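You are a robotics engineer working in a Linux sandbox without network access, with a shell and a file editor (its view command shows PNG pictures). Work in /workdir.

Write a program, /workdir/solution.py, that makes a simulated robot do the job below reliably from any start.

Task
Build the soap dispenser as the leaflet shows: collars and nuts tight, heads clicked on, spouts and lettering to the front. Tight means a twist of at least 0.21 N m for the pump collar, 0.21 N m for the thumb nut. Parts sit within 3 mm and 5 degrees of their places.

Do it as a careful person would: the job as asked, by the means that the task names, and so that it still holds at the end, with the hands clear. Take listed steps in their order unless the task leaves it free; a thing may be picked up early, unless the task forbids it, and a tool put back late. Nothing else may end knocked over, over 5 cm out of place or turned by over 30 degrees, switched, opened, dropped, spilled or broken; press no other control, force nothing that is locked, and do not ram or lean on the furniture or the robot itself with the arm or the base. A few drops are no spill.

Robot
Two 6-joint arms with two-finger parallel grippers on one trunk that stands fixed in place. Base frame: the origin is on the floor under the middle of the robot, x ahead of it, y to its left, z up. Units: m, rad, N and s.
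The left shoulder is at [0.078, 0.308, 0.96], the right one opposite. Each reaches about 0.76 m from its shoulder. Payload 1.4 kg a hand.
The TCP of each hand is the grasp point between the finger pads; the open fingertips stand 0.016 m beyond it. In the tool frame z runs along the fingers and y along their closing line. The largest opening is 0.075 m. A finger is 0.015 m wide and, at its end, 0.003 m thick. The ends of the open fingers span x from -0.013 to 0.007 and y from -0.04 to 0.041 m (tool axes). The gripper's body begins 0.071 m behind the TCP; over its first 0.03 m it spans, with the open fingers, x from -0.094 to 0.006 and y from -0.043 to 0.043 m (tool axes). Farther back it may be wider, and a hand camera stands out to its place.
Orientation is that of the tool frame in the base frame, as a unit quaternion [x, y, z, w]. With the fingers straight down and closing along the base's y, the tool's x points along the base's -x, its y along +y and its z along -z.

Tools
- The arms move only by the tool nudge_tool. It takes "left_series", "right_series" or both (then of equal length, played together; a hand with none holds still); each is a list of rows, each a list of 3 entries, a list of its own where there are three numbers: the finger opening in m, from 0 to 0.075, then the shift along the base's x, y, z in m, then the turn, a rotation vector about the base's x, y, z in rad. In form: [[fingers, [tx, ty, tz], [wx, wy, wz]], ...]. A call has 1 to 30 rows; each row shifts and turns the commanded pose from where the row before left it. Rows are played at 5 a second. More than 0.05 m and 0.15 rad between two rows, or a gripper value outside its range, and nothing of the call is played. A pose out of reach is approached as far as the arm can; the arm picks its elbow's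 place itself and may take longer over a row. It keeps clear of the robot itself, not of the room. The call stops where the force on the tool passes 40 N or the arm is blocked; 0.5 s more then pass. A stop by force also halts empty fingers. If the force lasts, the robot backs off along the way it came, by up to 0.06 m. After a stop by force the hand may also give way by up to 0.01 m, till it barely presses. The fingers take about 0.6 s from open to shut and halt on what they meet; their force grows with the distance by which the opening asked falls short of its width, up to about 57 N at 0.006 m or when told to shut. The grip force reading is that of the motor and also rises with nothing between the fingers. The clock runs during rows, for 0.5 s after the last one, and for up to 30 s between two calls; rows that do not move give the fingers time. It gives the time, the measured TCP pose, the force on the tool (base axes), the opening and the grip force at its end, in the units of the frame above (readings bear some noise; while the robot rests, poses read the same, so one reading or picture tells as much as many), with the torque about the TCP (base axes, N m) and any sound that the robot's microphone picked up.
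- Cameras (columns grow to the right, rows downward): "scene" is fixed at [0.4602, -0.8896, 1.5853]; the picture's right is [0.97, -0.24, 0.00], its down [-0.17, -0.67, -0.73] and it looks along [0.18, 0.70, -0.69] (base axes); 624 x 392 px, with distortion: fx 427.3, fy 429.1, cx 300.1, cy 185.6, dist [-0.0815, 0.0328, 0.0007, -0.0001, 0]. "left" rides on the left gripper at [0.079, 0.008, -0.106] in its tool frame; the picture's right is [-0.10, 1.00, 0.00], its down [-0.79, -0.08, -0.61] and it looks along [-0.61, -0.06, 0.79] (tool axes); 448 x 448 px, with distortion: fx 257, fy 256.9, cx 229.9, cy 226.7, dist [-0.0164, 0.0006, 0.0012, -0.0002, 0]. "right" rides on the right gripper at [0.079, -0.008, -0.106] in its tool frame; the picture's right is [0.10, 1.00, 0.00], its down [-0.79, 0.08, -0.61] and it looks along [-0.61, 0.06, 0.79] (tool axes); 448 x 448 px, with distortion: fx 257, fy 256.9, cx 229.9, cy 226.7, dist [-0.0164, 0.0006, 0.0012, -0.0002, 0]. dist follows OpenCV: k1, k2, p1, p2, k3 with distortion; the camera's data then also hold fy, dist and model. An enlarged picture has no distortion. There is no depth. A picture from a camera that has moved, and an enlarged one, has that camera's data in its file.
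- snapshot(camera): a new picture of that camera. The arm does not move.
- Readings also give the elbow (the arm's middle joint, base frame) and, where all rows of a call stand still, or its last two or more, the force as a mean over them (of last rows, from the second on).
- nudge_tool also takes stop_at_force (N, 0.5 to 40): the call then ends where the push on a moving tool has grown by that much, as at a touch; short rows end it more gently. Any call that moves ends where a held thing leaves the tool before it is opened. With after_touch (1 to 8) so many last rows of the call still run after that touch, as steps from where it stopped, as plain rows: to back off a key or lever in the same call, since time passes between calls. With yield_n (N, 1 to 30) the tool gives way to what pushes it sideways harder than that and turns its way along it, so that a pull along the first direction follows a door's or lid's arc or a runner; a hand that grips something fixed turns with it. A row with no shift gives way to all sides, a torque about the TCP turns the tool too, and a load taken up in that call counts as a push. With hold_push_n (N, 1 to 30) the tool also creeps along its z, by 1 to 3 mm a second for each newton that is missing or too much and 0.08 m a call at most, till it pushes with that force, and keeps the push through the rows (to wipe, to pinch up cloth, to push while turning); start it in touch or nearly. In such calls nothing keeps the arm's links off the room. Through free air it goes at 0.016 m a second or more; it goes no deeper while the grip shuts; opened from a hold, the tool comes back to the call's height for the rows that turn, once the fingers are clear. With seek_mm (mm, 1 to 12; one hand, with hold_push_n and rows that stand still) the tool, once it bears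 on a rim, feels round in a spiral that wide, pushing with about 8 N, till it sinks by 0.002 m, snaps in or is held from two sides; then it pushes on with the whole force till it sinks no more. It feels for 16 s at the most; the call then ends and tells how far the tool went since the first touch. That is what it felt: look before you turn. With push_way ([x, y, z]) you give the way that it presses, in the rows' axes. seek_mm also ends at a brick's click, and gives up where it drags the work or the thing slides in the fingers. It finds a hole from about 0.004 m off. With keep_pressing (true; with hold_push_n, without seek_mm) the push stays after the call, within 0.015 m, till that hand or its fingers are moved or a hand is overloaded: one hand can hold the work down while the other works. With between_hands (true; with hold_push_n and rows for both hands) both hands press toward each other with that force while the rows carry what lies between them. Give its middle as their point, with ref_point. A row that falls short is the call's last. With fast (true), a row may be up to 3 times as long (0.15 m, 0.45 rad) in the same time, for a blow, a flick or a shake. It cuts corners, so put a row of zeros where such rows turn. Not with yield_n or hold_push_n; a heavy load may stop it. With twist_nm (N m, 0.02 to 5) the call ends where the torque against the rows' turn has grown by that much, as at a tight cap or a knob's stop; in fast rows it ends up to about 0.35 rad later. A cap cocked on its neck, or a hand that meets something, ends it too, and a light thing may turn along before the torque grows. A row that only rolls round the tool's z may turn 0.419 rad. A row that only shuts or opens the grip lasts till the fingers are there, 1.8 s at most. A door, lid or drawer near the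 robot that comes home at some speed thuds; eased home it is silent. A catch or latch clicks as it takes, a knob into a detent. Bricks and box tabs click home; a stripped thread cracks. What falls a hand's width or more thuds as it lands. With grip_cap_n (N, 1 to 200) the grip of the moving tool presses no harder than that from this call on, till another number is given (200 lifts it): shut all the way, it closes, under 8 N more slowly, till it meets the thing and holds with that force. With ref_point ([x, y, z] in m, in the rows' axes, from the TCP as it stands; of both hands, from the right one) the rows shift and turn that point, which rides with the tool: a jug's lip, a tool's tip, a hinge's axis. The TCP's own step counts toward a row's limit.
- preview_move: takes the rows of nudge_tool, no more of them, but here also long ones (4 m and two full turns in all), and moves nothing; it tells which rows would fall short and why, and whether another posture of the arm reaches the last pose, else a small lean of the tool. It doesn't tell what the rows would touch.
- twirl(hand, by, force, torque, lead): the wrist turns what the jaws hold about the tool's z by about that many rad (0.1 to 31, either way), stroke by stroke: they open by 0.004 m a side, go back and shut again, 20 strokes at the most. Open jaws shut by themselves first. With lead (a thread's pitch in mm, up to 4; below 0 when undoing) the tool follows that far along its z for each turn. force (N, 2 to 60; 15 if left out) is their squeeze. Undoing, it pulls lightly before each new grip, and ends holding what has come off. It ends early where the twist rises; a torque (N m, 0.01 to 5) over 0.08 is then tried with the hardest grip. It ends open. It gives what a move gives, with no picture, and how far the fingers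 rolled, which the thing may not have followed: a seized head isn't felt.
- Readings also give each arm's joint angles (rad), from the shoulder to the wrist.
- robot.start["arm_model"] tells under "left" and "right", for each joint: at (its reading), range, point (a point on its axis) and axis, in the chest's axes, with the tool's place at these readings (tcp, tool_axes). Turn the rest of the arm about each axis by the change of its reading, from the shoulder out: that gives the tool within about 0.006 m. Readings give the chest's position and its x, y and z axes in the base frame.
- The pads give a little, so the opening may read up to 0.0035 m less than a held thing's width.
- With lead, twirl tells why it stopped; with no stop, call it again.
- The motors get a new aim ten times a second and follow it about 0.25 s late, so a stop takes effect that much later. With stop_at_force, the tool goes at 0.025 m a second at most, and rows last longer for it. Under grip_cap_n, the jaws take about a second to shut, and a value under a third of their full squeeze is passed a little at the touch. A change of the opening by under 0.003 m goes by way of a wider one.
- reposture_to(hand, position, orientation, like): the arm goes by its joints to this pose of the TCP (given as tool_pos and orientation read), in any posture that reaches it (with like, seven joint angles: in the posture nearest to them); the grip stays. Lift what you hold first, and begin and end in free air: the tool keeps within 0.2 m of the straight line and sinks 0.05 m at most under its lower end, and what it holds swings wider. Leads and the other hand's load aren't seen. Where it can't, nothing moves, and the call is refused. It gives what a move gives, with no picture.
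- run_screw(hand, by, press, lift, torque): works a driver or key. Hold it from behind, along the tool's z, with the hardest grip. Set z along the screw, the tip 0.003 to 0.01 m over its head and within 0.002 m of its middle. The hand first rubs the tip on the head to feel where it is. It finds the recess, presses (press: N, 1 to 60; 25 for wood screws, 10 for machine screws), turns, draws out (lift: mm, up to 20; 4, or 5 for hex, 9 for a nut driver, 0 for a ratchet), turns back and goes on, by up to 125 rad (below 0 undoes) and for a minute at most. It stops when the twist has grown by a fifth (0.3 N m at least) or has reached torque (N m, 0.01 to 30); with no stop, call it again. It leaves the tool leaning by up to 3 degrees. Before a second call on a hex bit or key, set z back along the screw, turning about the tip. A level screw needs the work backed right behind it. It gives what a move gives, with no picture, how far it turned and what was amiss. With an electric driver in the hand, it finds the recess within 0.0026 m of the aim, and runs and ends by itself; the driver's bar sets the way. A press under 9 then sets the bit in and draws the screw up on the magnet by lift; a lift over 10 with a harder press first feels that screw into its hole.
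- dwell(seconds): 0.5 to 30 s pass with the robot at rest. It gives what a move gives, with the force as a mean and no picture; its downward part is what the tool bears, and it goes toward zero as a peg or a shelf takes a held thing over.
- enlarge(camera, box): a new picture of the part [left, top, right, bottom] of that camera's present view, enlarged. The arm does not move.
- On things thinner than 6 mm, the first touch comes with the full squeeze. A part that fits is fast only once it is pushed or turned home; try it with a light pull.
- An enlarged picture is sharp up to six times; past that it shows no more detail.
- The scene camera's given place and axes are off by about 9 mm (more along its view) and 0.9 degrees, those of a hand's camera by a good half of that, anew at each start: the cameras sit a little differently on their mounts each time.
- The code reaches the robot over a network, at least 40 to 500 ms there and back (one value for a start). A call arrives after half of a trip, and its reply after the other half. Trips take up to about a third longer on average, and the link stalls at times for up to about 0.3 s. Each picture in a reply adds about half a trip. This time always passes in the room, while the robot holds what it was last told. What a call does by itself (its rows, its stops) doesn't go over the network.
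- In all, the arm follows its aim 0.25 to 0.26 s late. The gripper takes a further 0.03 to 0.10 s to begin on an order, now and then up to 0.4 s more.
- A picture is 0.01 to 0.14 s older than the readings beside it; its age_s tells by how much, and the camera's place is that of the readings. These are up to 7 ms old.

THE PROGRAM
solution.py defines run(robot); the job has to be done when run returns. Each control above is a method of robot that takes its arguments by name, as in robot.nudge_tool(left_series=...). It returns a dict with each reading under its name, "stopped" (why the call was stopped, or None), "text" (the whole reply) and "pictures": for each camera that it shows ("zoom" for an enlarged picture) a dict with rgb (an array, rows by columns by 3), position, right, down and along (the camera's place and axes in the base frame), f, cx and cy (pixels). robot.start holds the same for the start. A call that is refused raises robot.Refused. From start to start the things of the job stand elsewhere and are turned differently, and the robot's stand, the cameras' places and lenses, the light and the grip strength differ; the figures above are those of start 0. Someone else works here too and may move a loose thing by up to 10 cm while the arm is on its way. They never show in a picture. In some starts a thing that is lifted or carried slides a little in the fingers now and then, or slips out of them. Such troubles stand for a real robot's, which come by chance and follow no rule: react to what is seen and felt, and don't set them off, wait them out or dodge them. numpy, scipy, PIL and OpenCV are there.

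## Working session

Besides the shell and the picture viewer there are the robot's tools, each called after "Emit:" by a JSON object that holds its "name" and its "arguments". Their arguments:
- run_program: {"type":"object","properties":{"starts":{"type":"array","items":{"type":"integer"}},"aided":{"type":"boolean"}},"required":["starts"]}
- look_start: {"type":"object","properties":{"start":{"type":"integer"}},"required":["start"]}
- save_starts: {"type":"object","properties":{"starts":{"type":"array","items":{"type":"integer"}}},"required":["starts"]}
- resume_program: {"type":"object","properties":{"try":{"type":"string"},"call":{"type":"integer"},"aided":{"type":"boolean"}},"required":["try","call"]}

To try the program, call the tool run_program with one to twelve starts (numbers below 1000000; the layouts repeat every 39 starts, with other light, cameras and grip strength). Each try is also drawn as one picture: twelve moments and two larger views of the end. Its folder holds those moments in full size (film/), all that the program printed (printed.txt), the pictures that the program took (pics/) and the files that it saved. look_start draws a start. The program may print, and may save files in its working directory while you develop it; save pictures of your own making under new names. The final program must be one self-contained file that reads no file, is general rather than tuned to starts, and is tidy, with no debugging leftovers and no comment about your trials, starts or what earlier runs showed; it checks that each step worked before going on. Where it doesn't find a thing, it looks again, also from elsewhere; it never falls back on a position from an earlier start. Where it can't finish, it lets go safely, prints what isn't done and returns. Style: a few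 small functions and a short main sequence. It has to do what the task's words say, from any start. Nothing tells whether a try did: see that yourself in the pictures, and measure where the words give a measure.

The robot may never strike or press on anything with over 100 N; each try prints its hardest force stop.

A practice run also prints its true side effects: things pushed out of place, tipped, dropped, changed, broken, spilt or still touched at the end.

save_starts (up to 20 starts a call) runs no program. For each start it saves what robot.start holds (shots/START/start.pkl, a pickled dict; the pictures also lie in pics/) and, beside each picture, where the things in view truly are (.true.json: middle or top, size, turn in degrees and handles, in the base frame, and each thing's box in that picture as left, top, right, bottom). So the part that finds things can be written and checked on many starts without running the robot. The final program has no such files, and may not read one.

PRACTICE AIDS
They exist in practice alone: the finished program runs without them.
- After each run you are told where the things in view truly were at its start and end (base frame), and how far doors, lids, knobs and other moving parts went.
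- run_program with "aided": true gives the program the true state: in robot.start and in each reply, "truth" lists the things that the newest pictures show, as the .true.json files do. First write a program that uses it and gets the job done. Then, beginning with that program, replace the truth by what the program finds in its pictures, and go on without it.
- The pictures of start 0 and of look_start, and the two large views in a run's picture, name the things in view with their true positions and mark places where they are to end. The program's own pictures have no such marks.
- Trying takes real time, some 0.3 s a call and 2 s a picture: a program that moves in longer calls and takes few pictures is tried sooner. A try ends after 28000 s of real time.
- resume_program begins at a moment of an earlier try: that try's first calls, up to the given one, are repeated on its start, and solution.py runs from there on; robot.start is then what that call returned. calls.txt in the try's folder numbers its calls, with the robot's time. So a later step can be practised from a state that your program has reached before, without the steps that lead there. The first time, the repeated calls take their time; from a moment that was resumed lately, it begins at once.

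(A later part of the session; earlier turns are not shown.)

```bash
cd /workdir && wc -l src/*.py && cat src/a_geom.py src/b_shape.py
```

```text
   170 src/a_geom.py
   261 src/b_shape.py
   280 src/c_see.py
   313 src/d_arm.py
   176 src/e_cell.py
   250 src/f_move.py
    97 src/g_plan.py
   227 src/h_hand.py
    92 src/i_screw.py
   162 src/j_clear.py
   109 src/z_main.py
  2137 total
"""Builds the soap dispenser with two soft, loosely calibrated arms.

The hand cameras fit edge models of the parts.  One Kalman filter turns these fits into the places of
all things and the errors of the arms, so each part is steered home by what is seen next to it.
Every part has its origin under its middle, z up and its front towards -x.
"""
import collections
import contextlib
import copy
import functools
import itertools

import cv2
import numpy as np
from scipy.spatial import ConvexHull
from scipy.spatial.transform import Rotation

MM = 1e-3
DEG = np.pi / 180
X, Y, Z = range(3)
UP = np.array([0., 0., 1.])
TABLE, MAT = .75, .008
WALL = 1.03     # to the left of the pump rack


class Trouble(Exception):
    """A step did not work out."""


class Lost(Trouble):
    """A thing is not where it was believed to be."""

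    def __init__(self, thing):
        super().__init__(f'lost sight of the {thing.name}')
        self.thing = thing


# ---------------------------------------------------------------- geometry

def shift(*p):
    T = np.eye(4)
    T[:3, 3] = p[0] if len(p) == 1 else p
    return T


def turn(axis, angle):
    T = np.eye(4)
    i, j = (axis + 1) % 3, (axis + 2) % 3
    T[i, i] = T[j, j] = np.cos(angle)
    T[j, i] = np.sin(angle)
    T[i, j] = -T[j, i]
    return T


def inv(T):
    out = np.eye(4)
    out[:3, :3] = T[:3, :3].T
    out[:3, 3] = -T[:3, 3] @ T[:3, :3]
    return out


def apply(T, points):
    return np.asarray(points) @ T[:3, :3].T + T[:3, 3]


def unit(v):
    return v / (np.linalg.norm(v, axis=-1, keepdims=True) + 1e-12)


def exp6(d):
    T = shift(d[:3])
    T[:3, :3] = Rotation.from_rotvec(d[3:]).as_matrix()
    return T


def log6(T):
    return np.r_[T[:3, 3], Rotation.from_matrix(T[:3, :3]).as_rotvec()]


def adjoint(T):
    R, (x, y, z) = T[:3, :3], T[:3, 3]
    return np.block([[R, np.array([[0, -z, y], [z, 0, -x], [-y, x, 0]]) @ R], [0 * R, R]])


def gap(A, B):
    """The shift of the origin and the turn that take pose A to pose B, in the outer axes."""
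    return np.r_[B[:3, 3] - A[:3, 3], Rotation.from_matrix(B[:3, :3] @ A[:3, :3].T).as_rotvec()]


def nudged(T, d):
    """The pose that lies the gap d from T."""
    out = exp6(d) @ T
    out[:3, 3] = T[:3, 3] + d[:3]
    return out


def between(A, B, share):
    return nudged(A, share * gap(A, B))


def heading(T):
    return np.arctan2(T[1, 0], T[0, 0])


def wrap(angle):
    return (angle + np.pi) % (2 * np.pi) - np.pi


def doubt(level, height=0., tilt=0., yaw=0.):
    """Standard deviations of a pose, given in mm and degrees."""
    return np.array([level * MM, level * MM, height * MM, tilt * DEG, tilt * DEG, yaw * DEG]) + 1e-5


def hand_at(point, yaw, pitch):
    """A tool pose: fingers down, then swung forward by pitch, with forward lying along yaw."""
    return shift(point) @ turn(Z, yaw) @ turn(Y, np.pi - pitch)


# ---------------------------------------------------------------- arm kinematics

SHOULDER, UPPER, FORE, RISE, WRIST, CRANK, FINGER = .02, .264, .245, .06, .074, .044, .1663
AXES = Z, Y, Y, Y, X, Z
LINKS = np.eye(4), shift(SHOULDER, 0, 0), shift(0, 0, UPPER), shift(FORE, 0, RISE), shift(0, 0, -WRIST), np.eye(4)
FLANGE = shift(-CRANK, 0, -FINGER) @ turn(Y, np.pi)
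MASSES = np.array([0, 1.3, 1, .45, .35, .75])
CENTROIDS = np.array([[0, 0, 0, 1], [0, 0, .13, 1], [.125, 0, .05, 1], [0, 0, -.05, 1], [0, 0, -.01, 1], [0, 0, -.08, 1]])
STRAIGHT = -np.arctan2(FORE, RISE)
LOWEST = np.array([-2.5, -.7, STRAIGHT + .15, -3.07, -1.5, -2.02])
HIGHEST = np.array([2.5, 2.02, 1.45, -.07, 1.5, 2.02])


def joint_frames(base, q):
    """The frames of the six joints, followed by that of the tool."""
    frames = [shift(base)]
    for link, axis, angle in zip(LINKS, AXES, q):
        frames.append(frames[-1] @ link @ turn(axis, angle))
    return np.array(frames[1:] + [frames[-1] @ FLANGE])


def joint_twists(frames, about):
    """How each joint (column) moves the point about and turns the tool."""
    axes = frames[range(6), :3, AXES]
    return np.c_[np.cross(axes, about - frames[:6, :3, 3]), axes].T


def gravity_torques(frames):
    lift = [joint_twists(frames, (frame @ centroid)[:3])[Z] for frame, centroid in zip(frames, CENTROIDS)]
    return -9.8 * MASSES @ np.tril(lift)


def within_limits(q):
    """The nearest joint angles in range; bending a too straight elbow only draws the hand in."""
    return np.clip(q + max(LOWEST[2] - q[2], 0) * np.array([0, -.5, 1, -.5, 0, 0]), LOWEST, HIGHEST)


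def solve_joints(base, T):
    """Elbow-up joint angles for one or many tool poses; a pose out of reach gets a straight elbow."""
    x, y, z = np.moveaxis((T @ [-CRANK, 0, -FINGER, 1])[..., :3] - base, -1, 0)
    swing = np.arctan2(y, x)
    c, s = np.cos(swing)[..., None], np.sin(swing)[..., None]
    R = T[..., :3, :3] * [-1, 1, -1]
    ahead, aside = c * R[..., 0, :] + s * R[..., 1, :], c * R[..., 1, :] - s * R[..., 0, :]
    lean = np.arctan2(ahead[..., 2], R[..., 2, 2])
    r, h = np.hypot(x, y) - SHOULDER + WRIST * np.sin(lean), z + WRIST * np.cos(lean)
    fore = np.hypot(FORE, RISE)
    bend = np.arccos(np.clip((r * r + h * h - UPPER ** 2 - fore ** 2) / (2 * UPPER * fore), -1, 1))
    upper = np.arctan2(r, h) - np.arctan2(fore * np.sin(bend), UPPER + fore * np.cos(bend))
    elbow = bend + STRAIGHT
    return np.stack([swing, upper, elbow, lean - upper - elbow, -np.arcsin(np.clip(aside[..., 2], -1, 1)),
                     np.arctan2(aside[..., 0], aside[..., 1])], -1)


# ---------------------------------------------------------------- models of things (given in mm)

def circle(radius, z, x=0., y=0., count=40):
    t = np.linspace(0, 2 * np.pi, count, endpoint=False)
    return np.c_[x + radius * np.cos(t), y + radius * np.sin(t), np.full(count, z)]


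def oblong(xs, ys, z, radius=0.):
    corners = np.array([[xs[1], ys[1]], [xs[0], ys[1]], [xs[0], ys[0]], [xs[1], ys[0]]])
    centres = corners - radius * np.array([[1, 1], [-1, 1], [-1, -1], [1, -1]])
    t = (np.arange(4)[:, None] + np.linspace(0, 1, 5 if radius else 1)) * np.pi / 2
    flat = (centres[:, None] + radius * np.stack([np.cos(t), np.sin(t)], 2)).reshape(-1, 2)
    return np.c_[flat, np.full(len(flat), z)]


def about(middle, half):
    return middle - half, middle + half


class Shape:
    """Convex solids, whose outlines show as edges, and creases drawn on them."""

    def __init__(self, colour=None, turns=1):
        self.colour, self.turns = colour, [turn(Z, 2 * np.pi * k / turns) for k in range(turns)]
        self.points, self.creases, self.solids = np.zeros((0, 3)), np.zeros((0, 2), int), []
        self.blocks, self.cloud, self.core = np.zeros((0, 7)), np.zeros((0, 3)), np.zeros((0, 3))
        self.rests, self.grips = [np.eye(4)], []

    def add(self, points):
        self.points = np.r_[self.points, np.asarray(points) * MM]
        return np.arange(len(self.points) - len(points), len(self.points))

    def crease(self, points, closed=True):
        ids = self.add(points)
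        self.creases = np.r_[self.creases, np.c_[ids, np.roll(ids, -1)][:len(ids) if closed else -1]]
        return self

    def solid(self, *parts, rounding=0., outlined=True):
        """Adds the hull of these points, a rounded block around it, and points all over and well inside it."""
        ids = self.add(np.concatenate(parts))
        planes = np.unique(ConvexHull(self.points[ids]).equations.round(6), axis=0)
        self.solids.append((ids, planes, outlined))
        low, high = self.points[ids].min(0), self.points[ids].max(0)
        self.blocks = np.r_[self.blocks, [[*(low + high) / 2, *(high - low) / 2, rounding * MM]]]
        grid = np.array(list(itertools.product(*(np.linspace(a, b, min(int((b - a) / .014) + 3, 21))
                                                 for a, b in zip(low, high)))))
        grid = grid[(grid @ planes[:, :3].T + planes[:, 3]).max(1) < 2 * MM]
        self.cloud = np.r_[self.cloud, grid]
        some = np.random.default_rng(0).choice(grid, int(2.5 * len(grid) ** .45))
        self.core = np.r_[self.core, some + np.clip((low + high) / 2 - some, -.005, .005) * .6]
        return self

    def box(self, xs, ys, zs, radius=0.):
        low, high = (oblong(xs, ys, z, radius) for z in zs)
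        if not radius:
            for edge in zip(low, high):
                self.crease(edge, closed=False)
        return self.solid(low, high, rounding=radius).crease(high).crease(low)

    def lathe(self, *profile, x=0., y=0., rims=()):
        """A convex turned solid through (radius, z) points; rims lists the points that show as creases."""
        for i in rims:
            self.crease(circle(*profile[i], x, y))
        return self.solid(*(circle(*point, x, y) for point in profile), rounding=max(profile)[0])

    def pipe(self, start, end, radius):
        ring = circle(radius, 0, count=16)
        ring = ring[:, :1] * [0, 1, 0] + ring[:, 1:2] * np.cross(unit(np.subtract(end, start)), [0, 1, 0])
        return self.solid(start + ring, end + ring)

    def middle(self):
        return (self.points.min(0) + self.points.max(0)) / 2

    def resting(self, *leans):
        """Sets the ways to rest on a floor, each as a turn about the thing's own z and a tilt, in degrees."""
        self.rests = []
        for spin, tilt in leans:
            T = turn(Y, tilt * DEG) @ turn(Z, spin * DEG) @ shift(-self.middle())
            self.rests.append(shift(0, 0, -apply(T, self.points)[:, Z].min()) @ T)
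        return self

    def held(self, point, width, yaws, pitches, cost=0., play=1.):
        """Adds grips that pinch the thing about this point; play widens the miss that they allow."""
        for yaw, pitch in itertools.product(yaws, pitches):
            tool = hand_at(np.array(point) * MM, yaw * DEG, pitch * DEG) @ shift(-PINCH)
            balls = hand_balls(width * MM + .006)
            if (self.distance(apply(tool, balls[:, :3])) > balls[:, 3]).all():
                self.grips.append(Grip(tool, width * MM, cost, play))
        return self

    def distance(self, points):
        centres, halves, rounding = self.blocks[:, :3], self.blocks[:, 3:6], self.blocks[:, 6]
        outside = lambda a, b: np.hypot(np.maximum(a, 0), np.maximum(b, 0)) + np.minimum(np.maximum(a, b), 0)
        x, y, z = np.moveaxis(abs(points[..., None, :] - centres) - halves, -1, 0)
        return outside(outside(x + rounding, y + rounding) - rounding, z).min(-1)

    def hides(self, points, eye, grow):
        """Which of these points cannot be seen from the eye when the solids are grown."""
        hidden, rays = np.zeros(len(points), bool), unit(points - eye)
        middles, radii = self.blocks[:, :3] - eye, np.linalg.norm(self.blocks[:, 3:6], axis=1) + .003
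        grazed = (middles ** 2).sum(1) - (rays @ middles.T) ** 2 < radii ** 2
        for k in np.flatnonzero(grazed.any(0)):
            near, planes = grazed[:, k], self.solids[k][1]
            at_point = points[near] @ planes[:, :3].T + planes[:, 3] - grow
            at_eye = planes[:, :3] @ eye + planes[:, 3] - grow
            crossing = at_point / (at_point - at_eye + 1e-12)
            enters = np.where(at_point > 0, np.where(at_eye > 0, 2, crossing), 0).max(1)
            leaves = np.where((at_eye > 0) & (at_point <= 0), crossing, 1).min(1)
            hidden[near] |= enters < leaves
        return hidden


# ---------------------------------------------------------------- the hand

Grip = collections.namedtuple('Grip', 'tool width cost play', defaults=(0., 1.))
WIDEST = .075
PINCH = np.array([-1, 0, 9]) * MM     # the spot on the pads that meets a part
FINGER_EDGE = np.array([(-59.7, 2.9, -47), (-17.2, .1, .1), (-4.2, 0, 14.2), (6, .1, 14.9), (6.4, 2.8, 16),
                        (6.6, 7.8, -12.6), (6.6, 15.8, -31.9)])
FINGER_BALLS = np.array([(5, 14.5, 1.5), (-3, 13, 1.5), (4.5, 6, 2), (-9, 6, 2), (4, -3, 2.5), (-6, -3, 2.5),
                         (-17, -3, 2), (3, -13, 4), (-11, -13, 4), (-26, -13, 3), (0, -30, 6), (-18, -30, 6),
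                         (-40, -30, 5), (-52, -40, 7), *((x, -54, 10) for x in (-3, -24, -45, -65)), (-82, -60, 10)])
BODY_BALLS = np.array([(x, y, -93, 23) for x in (-72, -44, -16) for y in (-21, 21)] + [
    (x, y, -78, 10) for x, ys in ((-87, range(-36, 37, 12)), (-66, (-36, 36)), (-44, (-36, 36))) for y in ys] + [
    (-44, 0, -130, 36), (-44, 0, -170, 40), (20, 0, -125, 12), (55, 0, -120, 12), (86, 0, -114, 24)])


@functools.lru_cache(None)
def hand_shape(opening):
    """The hand as its camera sees it, at an opening in mm."""
    shape = Shape()
    tip = [(-4.2, 0, 14.2), (6.4, 0, 16), (6.4, 2.8, 16), (-17.2, 0, 0)]
    neck = [(6.6, 0, -12.6), (6.6, 7.8, -12.6), (-28.6, 0, -12.6)]
    root = [(6.6, 0, -56), (6.6, 27, -56), (-68, 2, -56), (-68, 20, -56)]
    for side in 1, -1:
        edge, *rings = ((np.array(ring) + [0, opening / 2, 0]) * [1, side, 1] for ring in (FINGER_EDGE, tip, neck, root))
        shape.crease(edge, closed=False).solid(*rings[:2], outlined=False).solid(*rings[1:], outlined=False)
    return shape.solid(*(oblong((-94, 10), (-70, 70), z) for z in (-60, -75)), outlined=False)


@functools.lru_cache(None)
def limb_shapes(margin):
    """Boxes around the forearm and around the hand's body, grown by a margin in mm."""
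    def boxes(*spans):
        shape = Shape()
        for span in spans:
            shape.box(*(np.array(span) + [-margin, margin]))
        return shape
    return (boxes([(-40, 285), (-45, 45), (-40, 100)]),
            boxes([(-95, 10), (-46, 46), (-115, margin / 2 - 71)], [(-85, 0), (-42, 42), (-270, -115)],
                  [(0, 112), (-30, 30), (-145, -90)]))


def hand_balls(opening):
    """Spheres (x, y, z, radius) that fill the hand."""
    x, z, radius = FINGER_BALLS.T * MM
    return np.concatenate([np.c_[x, side * (opening / 2 + radius), z, radius] for side in (1, -1)] + [BODY_BALLS * MM])


# ---------------------------------------------------------------- the kit

AROUND, SQUARE, STEEP = range(0, 360, 15), range(0, 360, 90), (8, 15, 22, 30, 38, 46)
ROWS = {'green': 68, 'purple': 0, 'orange': -68}
POSTS = 124, -124


def bracket_shape():
    shape = Shape('grey').box((-43, 28), (-138, 138), (0, 26), 5).box((28, 30.9), (-100, 100), (0, 74.3))
    for y in ROWS.values():
        shape.crease(oblong(about(0, 21.7), about(y, 24.8), 26)).crease(oblong(about(-34, 2.65), about(y, 22.9), 26))
    for y in POSTS:
        shape.lathe((7, 26), (7, 113.8), y=y, rims=[1]).lathe((3.8, 113.8), (3.8, 135.3), (3.1, 136), y=y)
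        shape.crease(circle(3.5, 28, 59.7, np.sign(y) * 34, 16)[:, ::-1])
    for y in POSTS:
        shape.held((0, y, 62), 14, range(0, 360, 20), (25, 38, 50, 62), play=1.5)
    return shape


def plate_shape(colour):
    shape = Shape(colour).box((-1.95, 1.95), (-21.9, 21.9), (0, 29.9)).resting((0, 90), (180, 90))
    return shape.held((0, 0, 24), 44, (0,), STEEP).held((0, 0, 24), 4, (90, 270), STEEP, .7)


def refill_shape(colour):
    rings = [oblong(about(0, 16.1 + 5 * np.sin(t)), about(0, 19.1 + 5 * np.sin(t)), z, 5 * np.sin(t) + .01)
             for t in np.linspace(0, np.pi / 2, 4) for z in (5 - 5 * np.cos(t), 104 + 5 * np.cos(t))]
    shape = Shape(colour, 2).solid(*rings, rounding=5).lathe((11.4, 109), (11.4, 123), (10.9, 124))
    shape.crease(circle(8.5, 124)).resting((0, 0), (0, 90), (90, 90))
    for z, cost in (88, 0), (62, .2), (30, .8):
        shape.held((0, 0, z), 48, (0, 180), range(-180, 180, 12), cost, 2)
        shape.held((0, 0, z), 42, (90, 270), range(-180, 180, 12), cost, 2)
    return shape.held((0, 0, 119), 23, AROUND, (20, 35, 50, 62), 1)


def insert_shape():
    shape = Shape('grey', 24).lathe((2.55, 0), (2.55, 73)).lathe((2.55, 73), (7.5, 83), (7.5, 113))
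    shape.lathe((11.6, 113), (11.6, 115), rims=[1]).lathe((6.45, 115), (6.45, 129.8), (5.5, 130.8))
    shape.lathe((3.95, 130.8), (3.95, 138.2), (3.2, 139)).resting((0, 85.4))
    return shape.held((0, 0, 126.5), 13, AROUND, (22, 30, 38, 46, 54))


def collar_shape():
    shape = Shape('black', 24).lathe((15.5, 0), (15.5, 14.2), (14.5, 17), rims=[2]).crease(circle(7.15, 17))
    return shape.held((0, 0, 11), 31, AROUND, STEEP)


def with_bar(shape, z):
    shape.box((-23, 23), (-138, 138), (z, z + 8), 6)
    for radius, ys in (17.1, ROWS.values()), (4.55, POSTS):
        for y in ys:
            shape.crease(circle(radius, z + 8, y=y))
    return shape


def bar_shape():
    return with_bar(Shape('grey', 2), 0).held((0, 0, 6), 46, (90, 270), STEEP)


def nut_shape():
    shape = Shape('gold', 24).lathe((13.9, 4.1), (13.9, 13.3), (13, 14.2), rims=[2]).crease(circle(4.3, 14.2))
    shape.lathe((7.2, 0), (7.2, 4.1))
    return shape.held((0, 0, 10.5), 28, AROUND, STEEP)


def head_shape():
    shape = Shape('grey').lathe((12, 9.6), (12, 19.1), (11, 20.2), rims=[1, 2]).lathe((6.4, 0), (6.4, 9.6))
    shape.pipe((-11, 0, 15.8), (-30, 0, 15.8), 3.8).pipe((-30, 0, 15.8), (-36, 0, 11), 3.8)
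    return shape.held((0, 0, 15), 24, range(-60, 61, 15), STEEP)


def left_mat_shape(stocked=False):
    shape = Shape('blue').box((-35, 204), (-142.4, 142.4), (-8, 0), 10)
    blue = shape.core[shape.core[:, X] > .04]
    for y in 100, -100:
        shape.box((-29.8, 29.8), about(y, 5), (0, 8))
    for y in 90, 0, -90:
        shape.box(about(75, 7.7), about(y, 27.7), (0, 10.5), 2)
        if stocked:
            shape.box(about(75, 1.95), about(y, 21.9), (0, 29.9))
    if stocked:
        with_bar(shape, 8)
    shape.core = blue
    return shape


def right_mat_shape():
    shape = Shape('blue').box((-230, 29.7), (-120, 120), (-7.3, 0), 10).box((-20, 20), (-100, 100), (106.8, 116.2), 4)
    for y in 96.2, -96.2:
        shape.box((-19.3, 19.3), about(y, 3.8), (0, 106.8))
    return shape


def room_shape():
    """The table, its cluttered back and the wall, as they lie around the right mat."""
    shape, wall = Shape(), WALL / MM
    for xs, ys, zs in (((-280, 600), (-900, wall), (-200, -8)), ((55, 600), (-900, 460), (-8, 230)),
                       ((172, 600), (460, wall), (-8, 230)), ((-900, 600), (wall, wall + 70), (-200, 700))):
        shape.box(xs, ys, zs)
    return shape
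```

```bash
cd /workdir && cat src/c_see.py src/d_arm.py
```

```text
# ---------------------------------------------------------------- fitting models to pictures

# hue and its tolerance in degrees, least and most saturation
COLOURS = {'green': (135, 35, .25, 1), 'purple': (268, 32, .2, 1), 'orange': (28, 13, .62, 1),
           'gold': (50, 20, .4, 1), 'blue': (208, 22, .22, 1), 'grey': (0, 180, 0, .24), 'black': (0, 180, 0, .5)}
GOOD_FIT, GOOD_FIND = .17, .2


def camera_pose(picture):
    T = shift(picture['position'])
    T[:3, :3] = Rotation.from_matrix(np.c_[picture['right'], picture['down'], picture['along']]).as_matrix()
    return T


class View:
    """An undistorted picture, its edges, and the screens (shape, pose, margin) that stand in the way."""

    def __init__(self, picture, balance=1):
        self.focus, self.centre = picture['f'], np.array([picture['cx'], picture['cy']])
        self.size, self.screens, self.masks = np.array(picture['rgb'].shape[1::-1]), [], {}
        self.smooth = cv2.GaussianBlur((picture['rgb'] * balance).astype(np.float32), (0, 0), 1)
        light = self.smooth.mean(2, keepdims=True)
        layers = np.concatenate([light, 1.5 * (self.smooth - light)], 2)
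        gx, gy = cv2.Sobel(layers, -1, 1, 0) / 8, cv2.Sobel(layers, -1, 0, 1) / 8
        xx, xy, yy = (gx * gx).sum(2), (gx * gy).sum(2), (gy * gy).sum(2)
        floor = 3 * np.sqrt(np.median(xx + yy)) + .024 * cv2.GaussianBlur(light, (0, 0), 4) + .05
        self.tensor = np.stack([xx, xy, yy, floor], 2).astype(np.float32)

    def pixels(self, points):
        return points[..., :2] / points[..., 2:] * self.focus + self.centre

    def rays(self, pixels):
        return np.c_[(pixels - self.centre) / self.focus, np.ones(len(pixels))]

    def mask(self, colour):
        if colour not in self.masks:
            hue, saturation, value = cv2.split(cv2.cvtColor(self.smooth / 255, cv2.COLOR_RGB2HSV))
            middle, tolerance, least, most = COLOURS[colour]
            lit = value < .5 * np.percentile(value, 75) if colour == 'black' else value > .06
            self.masks[colour] = (lit & (abs((hue - middle + 180) % 360 - 180) <= tolerance)
                                  & (saturation >= least) & (saturation <= most))
        return self.masks[colour]

    def inside(self, pixels):
        return ((pixels > 3) & (pixels < self.size - 4)).all(-1)

    def sample(self, layer, pixels):
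        u, v = np.moveaxis(np.clip(np.round(pixels), 0, self.size - 1).astype(int), -1, 0)
        return layer[v, u]

    def screened(self, points, own=None):
        """Which points, given in the camera's frame, lie behind a screen."""
        hidden = np.zeros(len(points), bool)
        for shape, pose, margin in self.screens:
            if shape is not own:
                hidden |= shape.hides(apply(inv(pose), points), inv(pose)[:3, 3], margin)
        return hidden

    def shadow(self, *screens):
        """The pixels that these screens cover."""
        layer = np.zeros(self.size[::-1], np.uint8)
        for shape, pose, _ in screens:
            for ids, _, _ in shape.solids:
                seen = apply(pose, shape.points[ids])
                if seen[:, Z].min() > .01:
                    cv2.fillConvexPoly(layer, cv2.convexHull(self.pixels(seen).astype(np.int32)), 1)
        return cv2.dilate(layer, np.ones((7, 7))) > 0

    def tint(self, shape, T):
        """The share of a shape's visible inside that has its colour."""
        core = apply(T, shape.core)
        core = core[self.inside(self.pixels(core)) & ~self.screened(core, shape)]
        return self.sample(self.mask(shape.colour), self.pixels(core)).mean() if shape.colour and len(core) else 1.

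    def blurred(self, sigma):
        other = copy.copy(self)
        other.tensor = cv2.GaussianBlur(self.tensor, (0, 0), sigma)
        return other

    def edges(self, pixels, normals):
        """The strength of an edge across these normals, raw and on a scale from 0 to 1."""
        xx, xy, yy, floor = np.moveaxis(
            cv2.remap(self.tensor, pixels.astype(np.float32), None, cv2.INTER_LINEAR), -1, 0)
        a, b = normals.astype(np.float32).T[..., None]
        across = np.maximum(xx * a * a + 2 * xy * a * b + yy * b * b, 0)
        strength = np.maximum(np.sqrt(across) - 1.5 * np.sqrt(np.maximum(xx + yy - across, 0)), 0)
        return strength, (strength / (strength + floor + 1e-3)) ** 2


class Outline:
    """Evenly spaced points on the edges of a shape that can be seen in a view."""

    def __init__(self, view, shape, T, step=4., screened=True):
        seen = apply(T, shape.points)
        flat = view.pixels(np.c_[seen[:, :2], np.maximum(seen[:, 2], .005)])
        pairs = [shape.creases]
        for ids, _, outlined in shape.solids:
            if outlined:
                hull = ids[cv2.convexHull(flat[ids].astype(np.float32), returnPoints=False)[:, 0]]
                pairs.append(np.c_[hull, np.roll(hull, -1)])
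        pairs = np.concatenate(pairs)
        pairs = pairs[(seen[pairs, 2] > .02).all(1)]
        lengths = np.linalg.norm(flat[pairs[:, 1]] - flat[pairs[:, 0]], axis=1).clip(0, 2000)
        marks = np.arange(step / 2, lengths.sum(), step)
        which = np.searchsorted(np.cumsum(lengths), marks)
        self.view, self.pairs = view, pairs[which]
        self.shares = 1 - (np.cumsum(lengths)[which] - marks) / lengths[which]
        self.bind(shape)
        if screened:
            self.keep(view.inside(view.pixels(apply(T, self.points))))
            self.keep(~view.screened(apply(T, self.points), shape))
        self.keep(~shape.hides(self.points, inv(T)[:3, 3], -.15 * MM))

    def thinned(self, count, weights=None):
        """Keeps so many points, the more densely the greater their weights."""
        total = np.cumsum(np.ones(len(self.points)) if weights is None else weights)
        self.keep(np.unique(np.searchsorted(total, (np.arange(count) + .5) / count * total[-1])) if len(total) else [])
        return self

    def leverage(self, T, cov):
        """Shares by which the points count if each direction of doubt is to count alike."""
        _, normals, motion = self.project(T)
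        slope = np.einsum('ni,nij->nj', normals, motion)
        shares = (slope @ np.linalg.inv(slope.T @ slope + len(slope) / 10 * np.linalg.inv(cov)) * slope).sum(1)
        shares = np.minimum(shares / shares.mean(), 6) + .3
        return shares / shares.sum()

    def bind(self, shape):
        start, end = shape.points[self.pairs.T]
        self.points, self.tangents = start + self.shares[:, None] * (end - start), unit(end - start)

    def keep(self, chosen):
        for name in 'pairs', 'shares', 'points', 'tangents':
            setattr(self, name, getattr(self, name)[chosen])

    def project(self, T):
        """Pixels and edge normals of the points, and how the pixels move with the pose."""
        seen = apply(T, self.points)
        slope = np.concatenate([np.tile(np.eye(2), (len(seen), 1, 1)), -seen[:, :2, None] / seen[:, 2:, None]], 2)
        slope = slope * (self.view.focus / seen[:, 2:, None]) @ T[:3, :3]
        along = unit(np.einsum('nij,nj->ni', slope, self.tangents))
        motion = np.concatenate([slope, np.cross(self.points[:, None], slope)], 2)
        return self.view.pixels(seen), along[:, ::-1] * [1, -1], motion

    def match(self, T, sigma):
        """For each point the offset of the best edge nearby, its worth, and the offset's slope in the pose."""
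        pixels, normals, motion = self.project(T)
        steps = np.arange(-np.ceil(3 * sigma) - 1, np.ceil(3 * sigma) + 2)
        strength, worth = self.view.edges(pixels[:, None] + steps[:, None] * normals[:, None], normals)
        a, b, c = strength[:, :-2], strength[:, 1:-1], strength[:, 2:]
        offsets = steps[1:-1] + np.clip((a - c) / np.minimum(a - 2 * b + c, -1e-6) / 2, -.5, .5)
        worth = np.where((b >= a) & (b > c), worth[:, 1:-1] * np.exp(-(offsets / sigma) ** 2 / 2), 0)
        best = np.arange(len(pixels)), worth.argmax(1)
        return offsets[best], worth[best], np.einsum('ni,nij->nj', normals, motion)


def ball_grid(radii, limit):
    """Integer points inside an ellipsoid, or None if there are too many."""
    grid = np.zeros((1, 0))
    for k, radius in enumerate(radii):
        ticks = np.arange(-int(radius), int(radius) + 1)
        grid = np.c_[np.repeat(grid, len(ticks), 0), np.tile(ticks, len(grid))]
        grid = grid[((grid / radii[:k + 1]) ** 2).sum(1) <= 1]
        if len(grid) > limit:
            return None
    return grid


def peaks(scores, places, apart, count):
    """Indices of the best scores whose places lie apart."""
    scores, found = scores.copy(), []
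    while len(found) < count and len(scores) and scores.max() > -1:
        found.append(scores.argmax())
        scores[np.linalg.norm(places - places[found[-1]], axis=1) < apart] = -1
    return found


def guesses(view, shape, T, cov, count):
    """Searches the doubt about a pose; gives the likeliest poses and the coarseness in pixels."""
    outline = Outline(view, shape, T)
    if len(outline.points) < 12:
        return [], 0
    pixels, normals, motion = outline.thinned(140, outline.leverage(T, cov)).project(T)
    root = np.linalg.cholesky(cov)
    _, sizes, ways = np.linalg.svd(np.einsum('ni,nij->nj', normals, motion) @ root / len(pixels) ** .5, False)
    step = 2.2
    while (grid := ball_grid(3.2 * sizes / step + 1e-6, 9000)) is None:
        step *= 1.2
    sigmas = grid * step / (sizes + 1e-6)
    moves = sigmas @ ways @ root.T
    spots = pixels[:, None] + (motion @ moves.T).transpose(0, 2, 1)
    scores = view.blurred(step / 2).edges(spots, normals)[1].mean(0) * np.exp(-(sigmas ** 2).sum(1) / 80)
    return [T @ exp6(moves[i]) for i in peaks(scores, grid, 2.3, count)], step


class Fit:
    """A pose refined on the edges in a view, from a guess and against an expectation."""

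    def __init__(self, view, shape, guess, expected, cov, sigma):
        self.pose, self.score, self.count, self.tint, self.surprise = guess, 0, 0, 0, 0
        prior = np.linalg.inv(cov)
        for stage in np.geomspace(max(sigma, 1.2), 1.2, 4):
            outline = Outline(view, shape, self.pose)
            if len(outline.points) < 12:
                return
            for last in 0, 0, 1:
                offsets, worth, slope = outline.match(self.pose, stage)
                self.weight, self.pull = (slope.T * worth / stage ** 2 @ term for term in (slope, offsets))
                off = log6(inv(expected) @ self.pose)
                if not last or stage > 1.3:
                    self.pose = self.pose @ exp6(np.linalg.solve(self.weight + prior, self.pull - prior @ off))
        self.score, self.count, self.surprise = worth @ outline.leverage(self.pose, cov), len(worth), off @ prior @ off
        self.tint = view.tint(shape, self.pose)
        self.temper(outline.points)

    def temper(self, points, flaw=.2 * MM):
        """Limits the trust in the fit by what a small flaw of the model would do to it."""
        middle, eye = points.mean(0), inv(self.pose)[:3, 3]
        ratio = flaw / np.linalg.norm(points.std(0))
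        floor = np.diag([flaw ** 2 / 2] * 3 + [ratio ** 2] * 3)
        floor[:3, :3] += np.outer(middle - eye, middle - eye) * ratio ** 2
        carry = adjoint(shift(middle))
        damp = np.linalg.inv(np.eye(6) + self.weight @ carry @ floor @ carry.T)
        self.weight, self.pull = damp @ self.weight, damp @ self.pull

    def merit(self):
        return self.score * (.4 + .6 * self.tint) * np.exp(-self.surprise / 120)


def best_fit(view, shape, expected, cov, count=3):
    cov = cov + np.diag(doubt(.2, .2, .1, .1) ** 2)
    poses, step = guesses(view, shape, expected, cov, count)
    return max((Fit(view, shape, pose, expected, cov, 1.2 * step) for pose in poses), key=Fit.merit, default=None)


def pinned(view, shape, T, cov, pixels):
    """The doubt about a pose that is left once its place in the picture is known to so many pixels."""
    motion = Outline(view, shape, T, screened=False).project(T)[2].mean(0) / pixels
    return np.linalg.inv(np.linalg.inv(cov + np.diag(doubt(.2, .2, .1, .1) ** 2)) + motion.T @ motion)


def halo(view, shape, T):
    """Points, in the shape's frame, that are seen just outside of it."""
    points = shape.points[cv2.convexHull(view.pixels(apply(T, shape.points)).astype(np.float32), returnPoints=False)[:, 0]]
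    points = np.r_[points, points[:1]]
    along = np.r_[0, np.cumsum(np.linalg.norm(np.diff(points, axis=0), axis=1))]
    ring = np.transpose([np.interp(np.linspace(0, along[-1], 32), along, axis) for axis in points.T])
    sight = unit(ring - inv(T)[:3, 3])
    outward = unit(np.cross(np.gradient(ring, axis=0), sight))
    outward *= np.sign((outward * (ring - ring.mean(0))).sum())
    return ring + outward * (.012 * along[-1] + 3 * T[Z, 3] / view.focus)


def coloured_share(view, colour, pixels):
    clear = view.inside(pixels) & ~view.sample(view.blind, pixels)
    return (view.sample(view.mask(colour), pixels) & clear).sum(-1) / (clear.sum(-1) + 1e-9), clear.mean(-1)


def sightings(view, shape, to_camera, poses, spacing):
    """Scores poses in the room, all turned alike, by colour and by edges blurred to the spacing in pixels."""
    seen = lambda points, places: view.pixels(apply(to_camera, points @ poses[0, :3, :3].T + places[:, None]))
    scores, places = np.zeros(len(poses)), poses[:, :3, 3]
    pixels = seen(shape.core, places)
    tint, in_view = coloured_share(view, shape.colour, pixels)
    tiles = np.where((tint > .55) & (in_view > .45), pixels.mean(1) // (32 * spacing) @ [1, 100], np.nan)
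    for tile in np.unique(tiles[tiles == tiles]):
        ids = np.flatnonzero(tiles == tile)
        ids = ids[np.argsort(-tint[ids])[:400]]
        T = to_camera @ poses[ids[0]]
        outline = Outline(view, shape, T, 2 * spacing, screened=False).thinned(90)
        if len(outline.points) > 5:
            pixels = seen(outline.points, places[ids])
            worth = view.edges(pixels.swapaxes(0, 1), outline.project(T)[1])[1].T
            clear = view.inside(pixels) & ~view.sample(view.blind, pixels)
            spill = coloured_share(view, shape.colour, seen(halo(view, shape, T), places[ids]))[0]
            scores[ids] = ((worth * clear).sum(1) / (.6 * clear.sum(1) + .4 * clear.shape[1])
                           * tint[ids] ** 2 * (1 - spill / 2) ** 3)
    return scores


# ---------------------------------------------------------------- what is believed about poses

class Belief:
    """A Kalman filter over the errors of all its members: arms, cameras and things."""

    def __init__(self):
        self.cov, self.members = np.zeros((0, 0)), []

    def join(self, member, size):
        member.belief, member.slot = self, slice(len(self.cov), len(self.cov) + size)
        self.cov = np.pad(self.cov, (0, size))
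        self.members.append(member)

    def fade(self, slot, keep, spread):
        """Scales down what is known of some errors and adds fresh doubt to them."""
        keep = keep * np.ones(len(spread))
        self.cov[slot] *= keep[:, None]
        self.cov[:, slot] *= keep
        self.cov[slot, slot] += np.diag(np.square(spread))

    def relation(self, viewer, thing):
        """The pose of a thing in the viewer's frame, and how it changes with the errors."""
        pose = thing.pose()
        return inv(viewer.pose()) @ pose, adjoint(inv(pose)) @ (thing.twists() - viewer.twists())

    def expect(self, viewer, thing):
        pose, J = self.relation(viewer, thing)
        return pose, J @ self.cov @ J.T

    def learn(self, viewer, thing, seen, weight, pull=0):
        total = np.zeros(len(self.cov))
        for _ in range(3):
            pose, J = self.relation(viewer, thing)
            gain = self.cov @ J.T @ np.linalg.inv(np.eye(6) + weight @ J @ self.cov @ J.T)
            step = gain @ (weight @ (log6(inv(pose) @ seen) + J @ total) + pull) - total
            total += step
            for member in self.members:
                member.correct(step[member.slot])
        self.cov -= gain @ weight @ J @ self.cov
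        self.cov = (self.cov + self.cov.T) / 2


class Thing:
    """Something with a pose in the frame of its parent: the room (None), an arm or another thing."""

    def __init__(self, belief, name, shape=None):
        self.name, self.shape, self.parent, self.local = name, shape, None, None
        belief.join(self, 6)

    def put(self, parent, local, spread, pivot=None):
        self.parent, self.local = parent, local
        self.belief.fade(self.slot, 0, 0 * spread)
        self.loosen(spread, pivot)

    def loosen(self, spread, pivot=None):
        """Adds doubt, in the parent's axes and about the thing's origin or a pivot."""
        lever = adjoint(np.eye(4) if pivot is None else shift(pivot - self.local[:3, 3]))
        self.belief.cov[self.slot, self.slot] += lever * spread ** 2 @ lever.T

    def forget(self):
        self.parent, self.local = None, None

    def placed(self):
        return self.local is not None and (not isinstance(self.parent, Thing) or self.parent.placed())

    def outer(self):
        return self.parent.pose() if self.parent else np.eye(4)

    def pose(self):
        return self.outer() @ self.local

    def twists(self):
        J = self.parent.twists() if self.parent else np.zeros((6, len(self.belief.cov)))
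        J[:, self.slot] = adjoint(self.outer() @ shift(self.local[:3, 3]))
        return J

    def correct(self, step):
        if self.local is not None:
            self.local = nudged(self.local, step)


# ---------------------------------------------------------------- one arm

FRICTION = np.array([[7.5, 3, 4.5, 12.5, 14, 13.5], [0, 2.5, 2.5, 7, 0, 0]]) * 1e-3     # rad, and rad per N m of load
STIFFNESS = np.array([80, 80, 80, 10, 10, 10])           # N m per rad
# A joint's error is an offset, a sag under gravity, a backlash and a drift that changes as the arm moves.
ERRORS = np.array([[0] * 6, [0, 1, 3, 7, 7, 0], [-3, -1, 0, 0, -2, -3], [0] * 6]) * 1e-3
ERROR_SPREAD = np.array([[35] * 6, [0, 1, 2, 5, 5, 0], [1.5, 1, 1, 1, 2, 2], [1.5, 1.5, 2, 4, 4, 4]]) * 1e-3


class Arm:
    def __init__(self, robot, belief, name):
        self.robot, self.name, self.side = robot, name, 1 if name == 'left' else -1
        self.base, self.lens = np.array([.06, .3 * self.side, .96]), robot.start['pictures'][name]
        gripper_grey = self.lens['rgb'][370:440, 160:300].mean((0, 1))
        self.balance = gripper_grey.mean() / gripper_grey
        belief.join(self, ERRORS.size)
        belief.fade(self.slot, 0, ERROR_SPREAD.ravel())
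        self.errors, self.way, self.sag, self.held, self.snapped = ERRORS.copy(), np.zeros(6), np.zeros(6), None, False
        self.opening, self.command, self.wall = WIDEST, self.tool_reading(robot.start), np.inf
        self.q = solve_joints(self.base, self.command)
        self.read(robot.start)
        self.mount = inv(self.command) @ camera_pose(self.lens)
        self.camera = Thing(belief, 'camera')
        self.camera.put(self, self.mount, doubt(4.5, 4.5, .4, .4))

    def tool_reading(self, reply):
        T = shift(reply[self.name + '_tool_pos'])
        T[:3, :3] = Rotation.from_quat(reply[self.name + '_orientation']).as_matrix()
        return T

    def read(self, reply):
        self.width, self.squeeze = reply[self.name + '_gripper_width'], reply[self.name + '_gripper_force']
        self.twist, self.angles = reply[self.name + '_ft_torque'][Z], list(reply[self.name + '_joint angles'])
        self.snapped |= 'snap' in reply['text']
        self.arrive(solve_joints(self.base, self.tool_reading(reply)))

    def arrive(self, q, jolt=0.):
        keep = np.exp(-np.linalg.norm(q - self.q) / .6 - jolt)
        self.q = q
        self.errors[-1] *= keep
        self.belief.fade(slice(self.slot.stop - 6, self.slot.stop), keep, ERROR_SPREAD[-1] * np.sqrt(1 - keep ** 2))

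    def causes(self, q):
        return np.array([np.ones(6), gravity_torques(joint_frames(self.base, q)), self.way, np.ones(6)])

    def error(self, q):
        return (self.errors * self.causes(q)).sum(0)

    def dead_band(self, q):
        """How far friction lets each joint trail its command."""
        return FRICTION[0] + FRICTION[1] * abs(gravity_torques(joint_frames(self.base, q)))

    def joints(self):
        return self.q + self.error(self.q)

    def frames(self):
        return joint_frames(self.base, self.joints())

    def pose(self):
        return self.frames()[-1]

    def bodies(self, margin=0):
        frames, shapes = self.frames(), (*limb_shapes(margin), hand_shape(round(self.width / MM)))
        return list(zip(shapes, frames[[2, 6, 6]]))

    def twists(self):
        J = np.zeros((6, len(self.belief.cov)))
        J[:, self.slot] = np.tile(joint_twists(self.frames(), np.zeros(3)), 4) * self.causes(self.q).ravel()
        return J

    def correct(self, step):
        self.errors += step.reshape(-1, 6)

    def wall_room(self, q):
        """How far the wrist's motors stay from the wall at one or many sets of joint angles."""
        swing, upper, fore, lean = q[..., 0], q[..., 1], q[..., 1:3].sum(-1), q[..., 1:4].sum(-1)
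        reach = SHOULDER + UPPER * np.sin(upper) + FORE * np.cos(fore) + RISE * np.sin(fore)
        sticking_out = np.maximum(reach * np.sin(swing) + .095, (reach - WRIST * np.sin(lean)) * np.sin(swing) + .08)
        return self.wall - self.base[Y] - sticking_out

    def slack(self, T):
        """How far the joints stay from their limits, and from the wall, in one or many tool poses."""
        q = solve_joints(self.base, T)
        read = q - self.errors[0]
        return np.min([np.minimum(read - LOWEST, HIGHEST - read).min(-1), q[..., 2] - LOWEST[2], 3 * self.wall_room(q)], 0)

    def send(self, commands, **options):
        """Plays commanded joint angles, one a row."""
        rows, limit = [], np.array([.049, .148]) * (3 if options.get('fast') else 1)
        for q in commands:
            target = joint_frames(self.base, within_limits(q))[-1]
            step = gap(self.command, target)
            count = int((np.linalg.norm(step.reshape(2, 3), axis=1) / limit).max()) + 1
            rows += [[self.opening, *(step / count).reshape(2, 3).tolist()]] * count
            self.command = target
        for first in range(0, len(rows), 30):
            reply = self.robot.nudge_tool(**{self.name + '_series': rows[first:first + 30]}, **options)
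            self.read(reply)
            if reply['stopped']:
                self.command = self.tool_reading(reply)
                raise Trouble(f'the {self.name} arm was {reply["stopped"]}')
        return reply

    def settle(self):
        """Commands the very pose that the arm is in, which also makes the command known again after a stop."""
        T = joint_frames(self.base, self.q + self.sag)[-1]
        try:
            reply = self.robot.reposture_to(hand=self.name, position=T[:3, 3].tolist(), like=self.angles,
                                            orientation=Rotation.from_matrix(T[:3, :3]).as_quat().tolist())
        except self.robot.Refused:
            self.send([self.q + self.sag] * 2)
        else:
            self.read(reply)
            self.command = self.tool_reading(reply) if reply['stopped'] else T

    def follow(self, path, pace=1., hold=2, lead=0, **options):
        """Moves along true joint angles, leading each joint by its dead band; tells which way each went last."""
        path = np.array([self.q] + [q - self.error(q) for q in path])
        tools = [joint_frames(self.base, q)[-1] for q in path]
        steps = np.linalg.norm(np.reshape(list(map(gap, tools, tools[1:])), (-1, 2, 3)), axis=2)
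        along = np.r_[0, np.cumsum((steps / [.04, .125]).max(1) / pace + 1e-6)]
        count = int(along[-1] + 1.6 * min(along[-1], 1)) + 1
        speed = np.minimum(np.minimum(.55 * np.arange(1, count + 1), .15 * np.arange(count, 0, -1) ** 1.6), 1)
        marks = np.cumsum(speed) / speed.sum() * along[-1]
        commands, anchor, way = [], self.q, np.zeros(6)
        for q in np.transpose([np.interp(marks, along, joint) for joint in path.T]):
            moves = abs(q - anchor) > .003
            way, anchor = np.where(moves, np.sign(q - anchor), way), np.where(moves, q, anchor)
            commands.append(q + self.sag + lead + self.dead_band(q) * way - self.errors[2] * (way - self.way) * abs(way))
        self.way = np.where(way, way, self.way)
        self.send(commands + commands[-1:] * hold, **options)
        return way

    def sweep(self, poses, **options):
        """Moves through tool poses in free air, by the joints."""
        corners = [self.joints(), *solve_joints(self.base, np.array(poses))]
        way = self.follow([q for a, b in zip(corners, corners[1:]) for q in np.linspace(a, b, 7)[1:]], **options)
        lag = solve_joints(self.base, self.command) - self.q - self.dead_band(self.q) * way
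        self.sag = np.clip(self.sag + .3 * np.clip(lag - self.sag, -.02, .02) * abs(way), -.02, .02)

    def slide(self, *poses, pace=.4, **options):
        """Moves through tool poses along straight lines."""
        corners = [self.pose(), *poses]
        line = [between(a, b, share) for a, b in zip(corners, poses) for share in (.25, .5, .75, 1)]
        self.follow(solve_joints(self.base, np.array(line)), pace, **options)

    def miss(self, target, tip, above):
        """How far the tool's point tip is off a target and how the joints change that.

        With a height above the target, the miss is that of the spot where sinking would bring it down.
        """
        frames = self.frames()
        now = frames[-1] @ shift(tip)
        miss, J = gap(now, target @ shift(tip)), joint_twists(frames, now[:3, 3])
        shear = np.eye(6) - np.outer(J[:, 1] / J[Z, 1] * [1, 1, 0, 1, 1, 1] * bool(above), np.eye(6)[Z])
        return shear @ miss + above * np.eye(6)[Z], shear @ J

    def trim(self, target, tip, allowed, above=0, tries=6):
        """Taps the sticky joints until the miss is as small as allowed; tells whether it already was."""
        urge, asked, before = np.zeros(6), np.zeros(6), self.q
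        for count in range(tries):
            miss, J = self.miss(target, tip, above)
            if (abs(miss) < allowed).all():
                return count == 0
            step = least_effort(J / allowed[:, None], miss / allowed)
            moved = (self.q - before) * np.sign(asked)
            stuck, wild = (step * asked > 0) & (moved < .4 * abs(asked)), moved > 1.4 * abs(asked) + .003
            urge = np.clip(np.select([stuck, wild], [urge + .35, urge - .5], np.minimum(urge, 0)), -.6, 1)
            tap = np.sign(step) * self.dead_band(self.q) * (1.25 + urge) + np.clip(1.4 * step, -.02, .02)
            asked, before = step, self.q
            self.send(self.q + self.sag + step + np.outer([1, 0, 0], tap * (step != 0)))
            self.way = np.clip(self.way + (self.q - before) * (step != 0) / .0025, -1, 1)
        return False

    def pushing(self, force):
        """How far the commanded joint angles must lead for the fingers to push with a force."""
        frames = self.frames()
        return force @ joint_twists(frames, apply(frames[-1], PINCH))[:3] / STIFFNESS

    def sink(self, depth, force):
        """Lowers the hand by its shoulder alone; tells whether it got so deep without pressing harder than force."""
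        height, push = lambda: apply(self.pose(), PINCH)[Z], -2
        floor, self.way[1] = height() - depth, 1
        while height() > floor and push <= force:
            before, lead = height(), self.sag + self.pushing(-max(push, 0) * UP)
            lead[1] += self.dead_band(self.q)[1] + .014 + .004 * min(push, 0)
            self.send([self.q + lead] * 2)
            push = push + max(1, push / 3) if before - height() < .7 * MM else min(push, max(push - 1, -2))
        return height() <= floor

    def press(self, force):
        lead = self.sag + self.pushing(-force * UP)
        lead[1] += self.dead_band(self.q)[1]
        self.send([self.q + lead] * 2)

    def relax(self, opening):
        """Stops bearing on what the fingers hold, then opens them."""
        self.send([self.q + self.sag] * 2)
        self.grip(opening)

    def grip(self, opening, force=200):
        self.opening = float(np.clip(opening, 0, WIDEST))
        self.send([solve_joints(self.base, self.command)], grip_cap_n=force)

    def photograph(self, points=None, margin=.01):
        """An enlarged view of these points of the room, or the whole view."""
        size = len(self.lens['rgb']) - 1
        middle, half = np.full(2, size / 2), size / 2
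        if points is not None:
            seen = apply(inv(self.camera.pose()), points)
            depth = np.maximum(seen[:, 2:], .04)
            pixels = np.clip(seen[:, :2] / depth * self.lens['f'] + [self.lens['cx'], self.lens['cy']], 0, size)
            half = np.clip(np.ptp(pixels, axis=0).max() / 2 + margin * self.lens['f'] / depth.mean(), 38, half)
            middle = np.clip((pixels.min(0) + pixels.max(0)) / 2, half, size - half)
        picture = self.robot.enlarge(camera=self.name, box=np.r_[middle - half, middle + half].tolist())['pictures']['zoom']
        self.arrive(solve_joints(self.base, camera_pose(picture) @ inv(self.mount)), .03)
        return View(picture, self.balance)


def least_effort(J, miss):
    """Joint steps that remove a scaled miss, sparing the big joints and leaving alone all that it can."""
    ease = np.array([1.5, 1.5, 1, 6, 6, 6]) * 1e-3 * max(1, abs(miss).max() / 2)
    solve = lambda free: ease * free * np.linalg.solve(
        (J * ease * free).T @ (J * ease * free) + .1 * np.eye(6), (J * ease * free).T @ miss)
    free = np.ones(6)
    for joint in 2, 0, 1, 5, 3, 4:
        trial = free * (np.arange(6) != joint)
        if abs(miss - J @ solve(trial)).max() < .7:
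            free = trial
    return solve(free)
```

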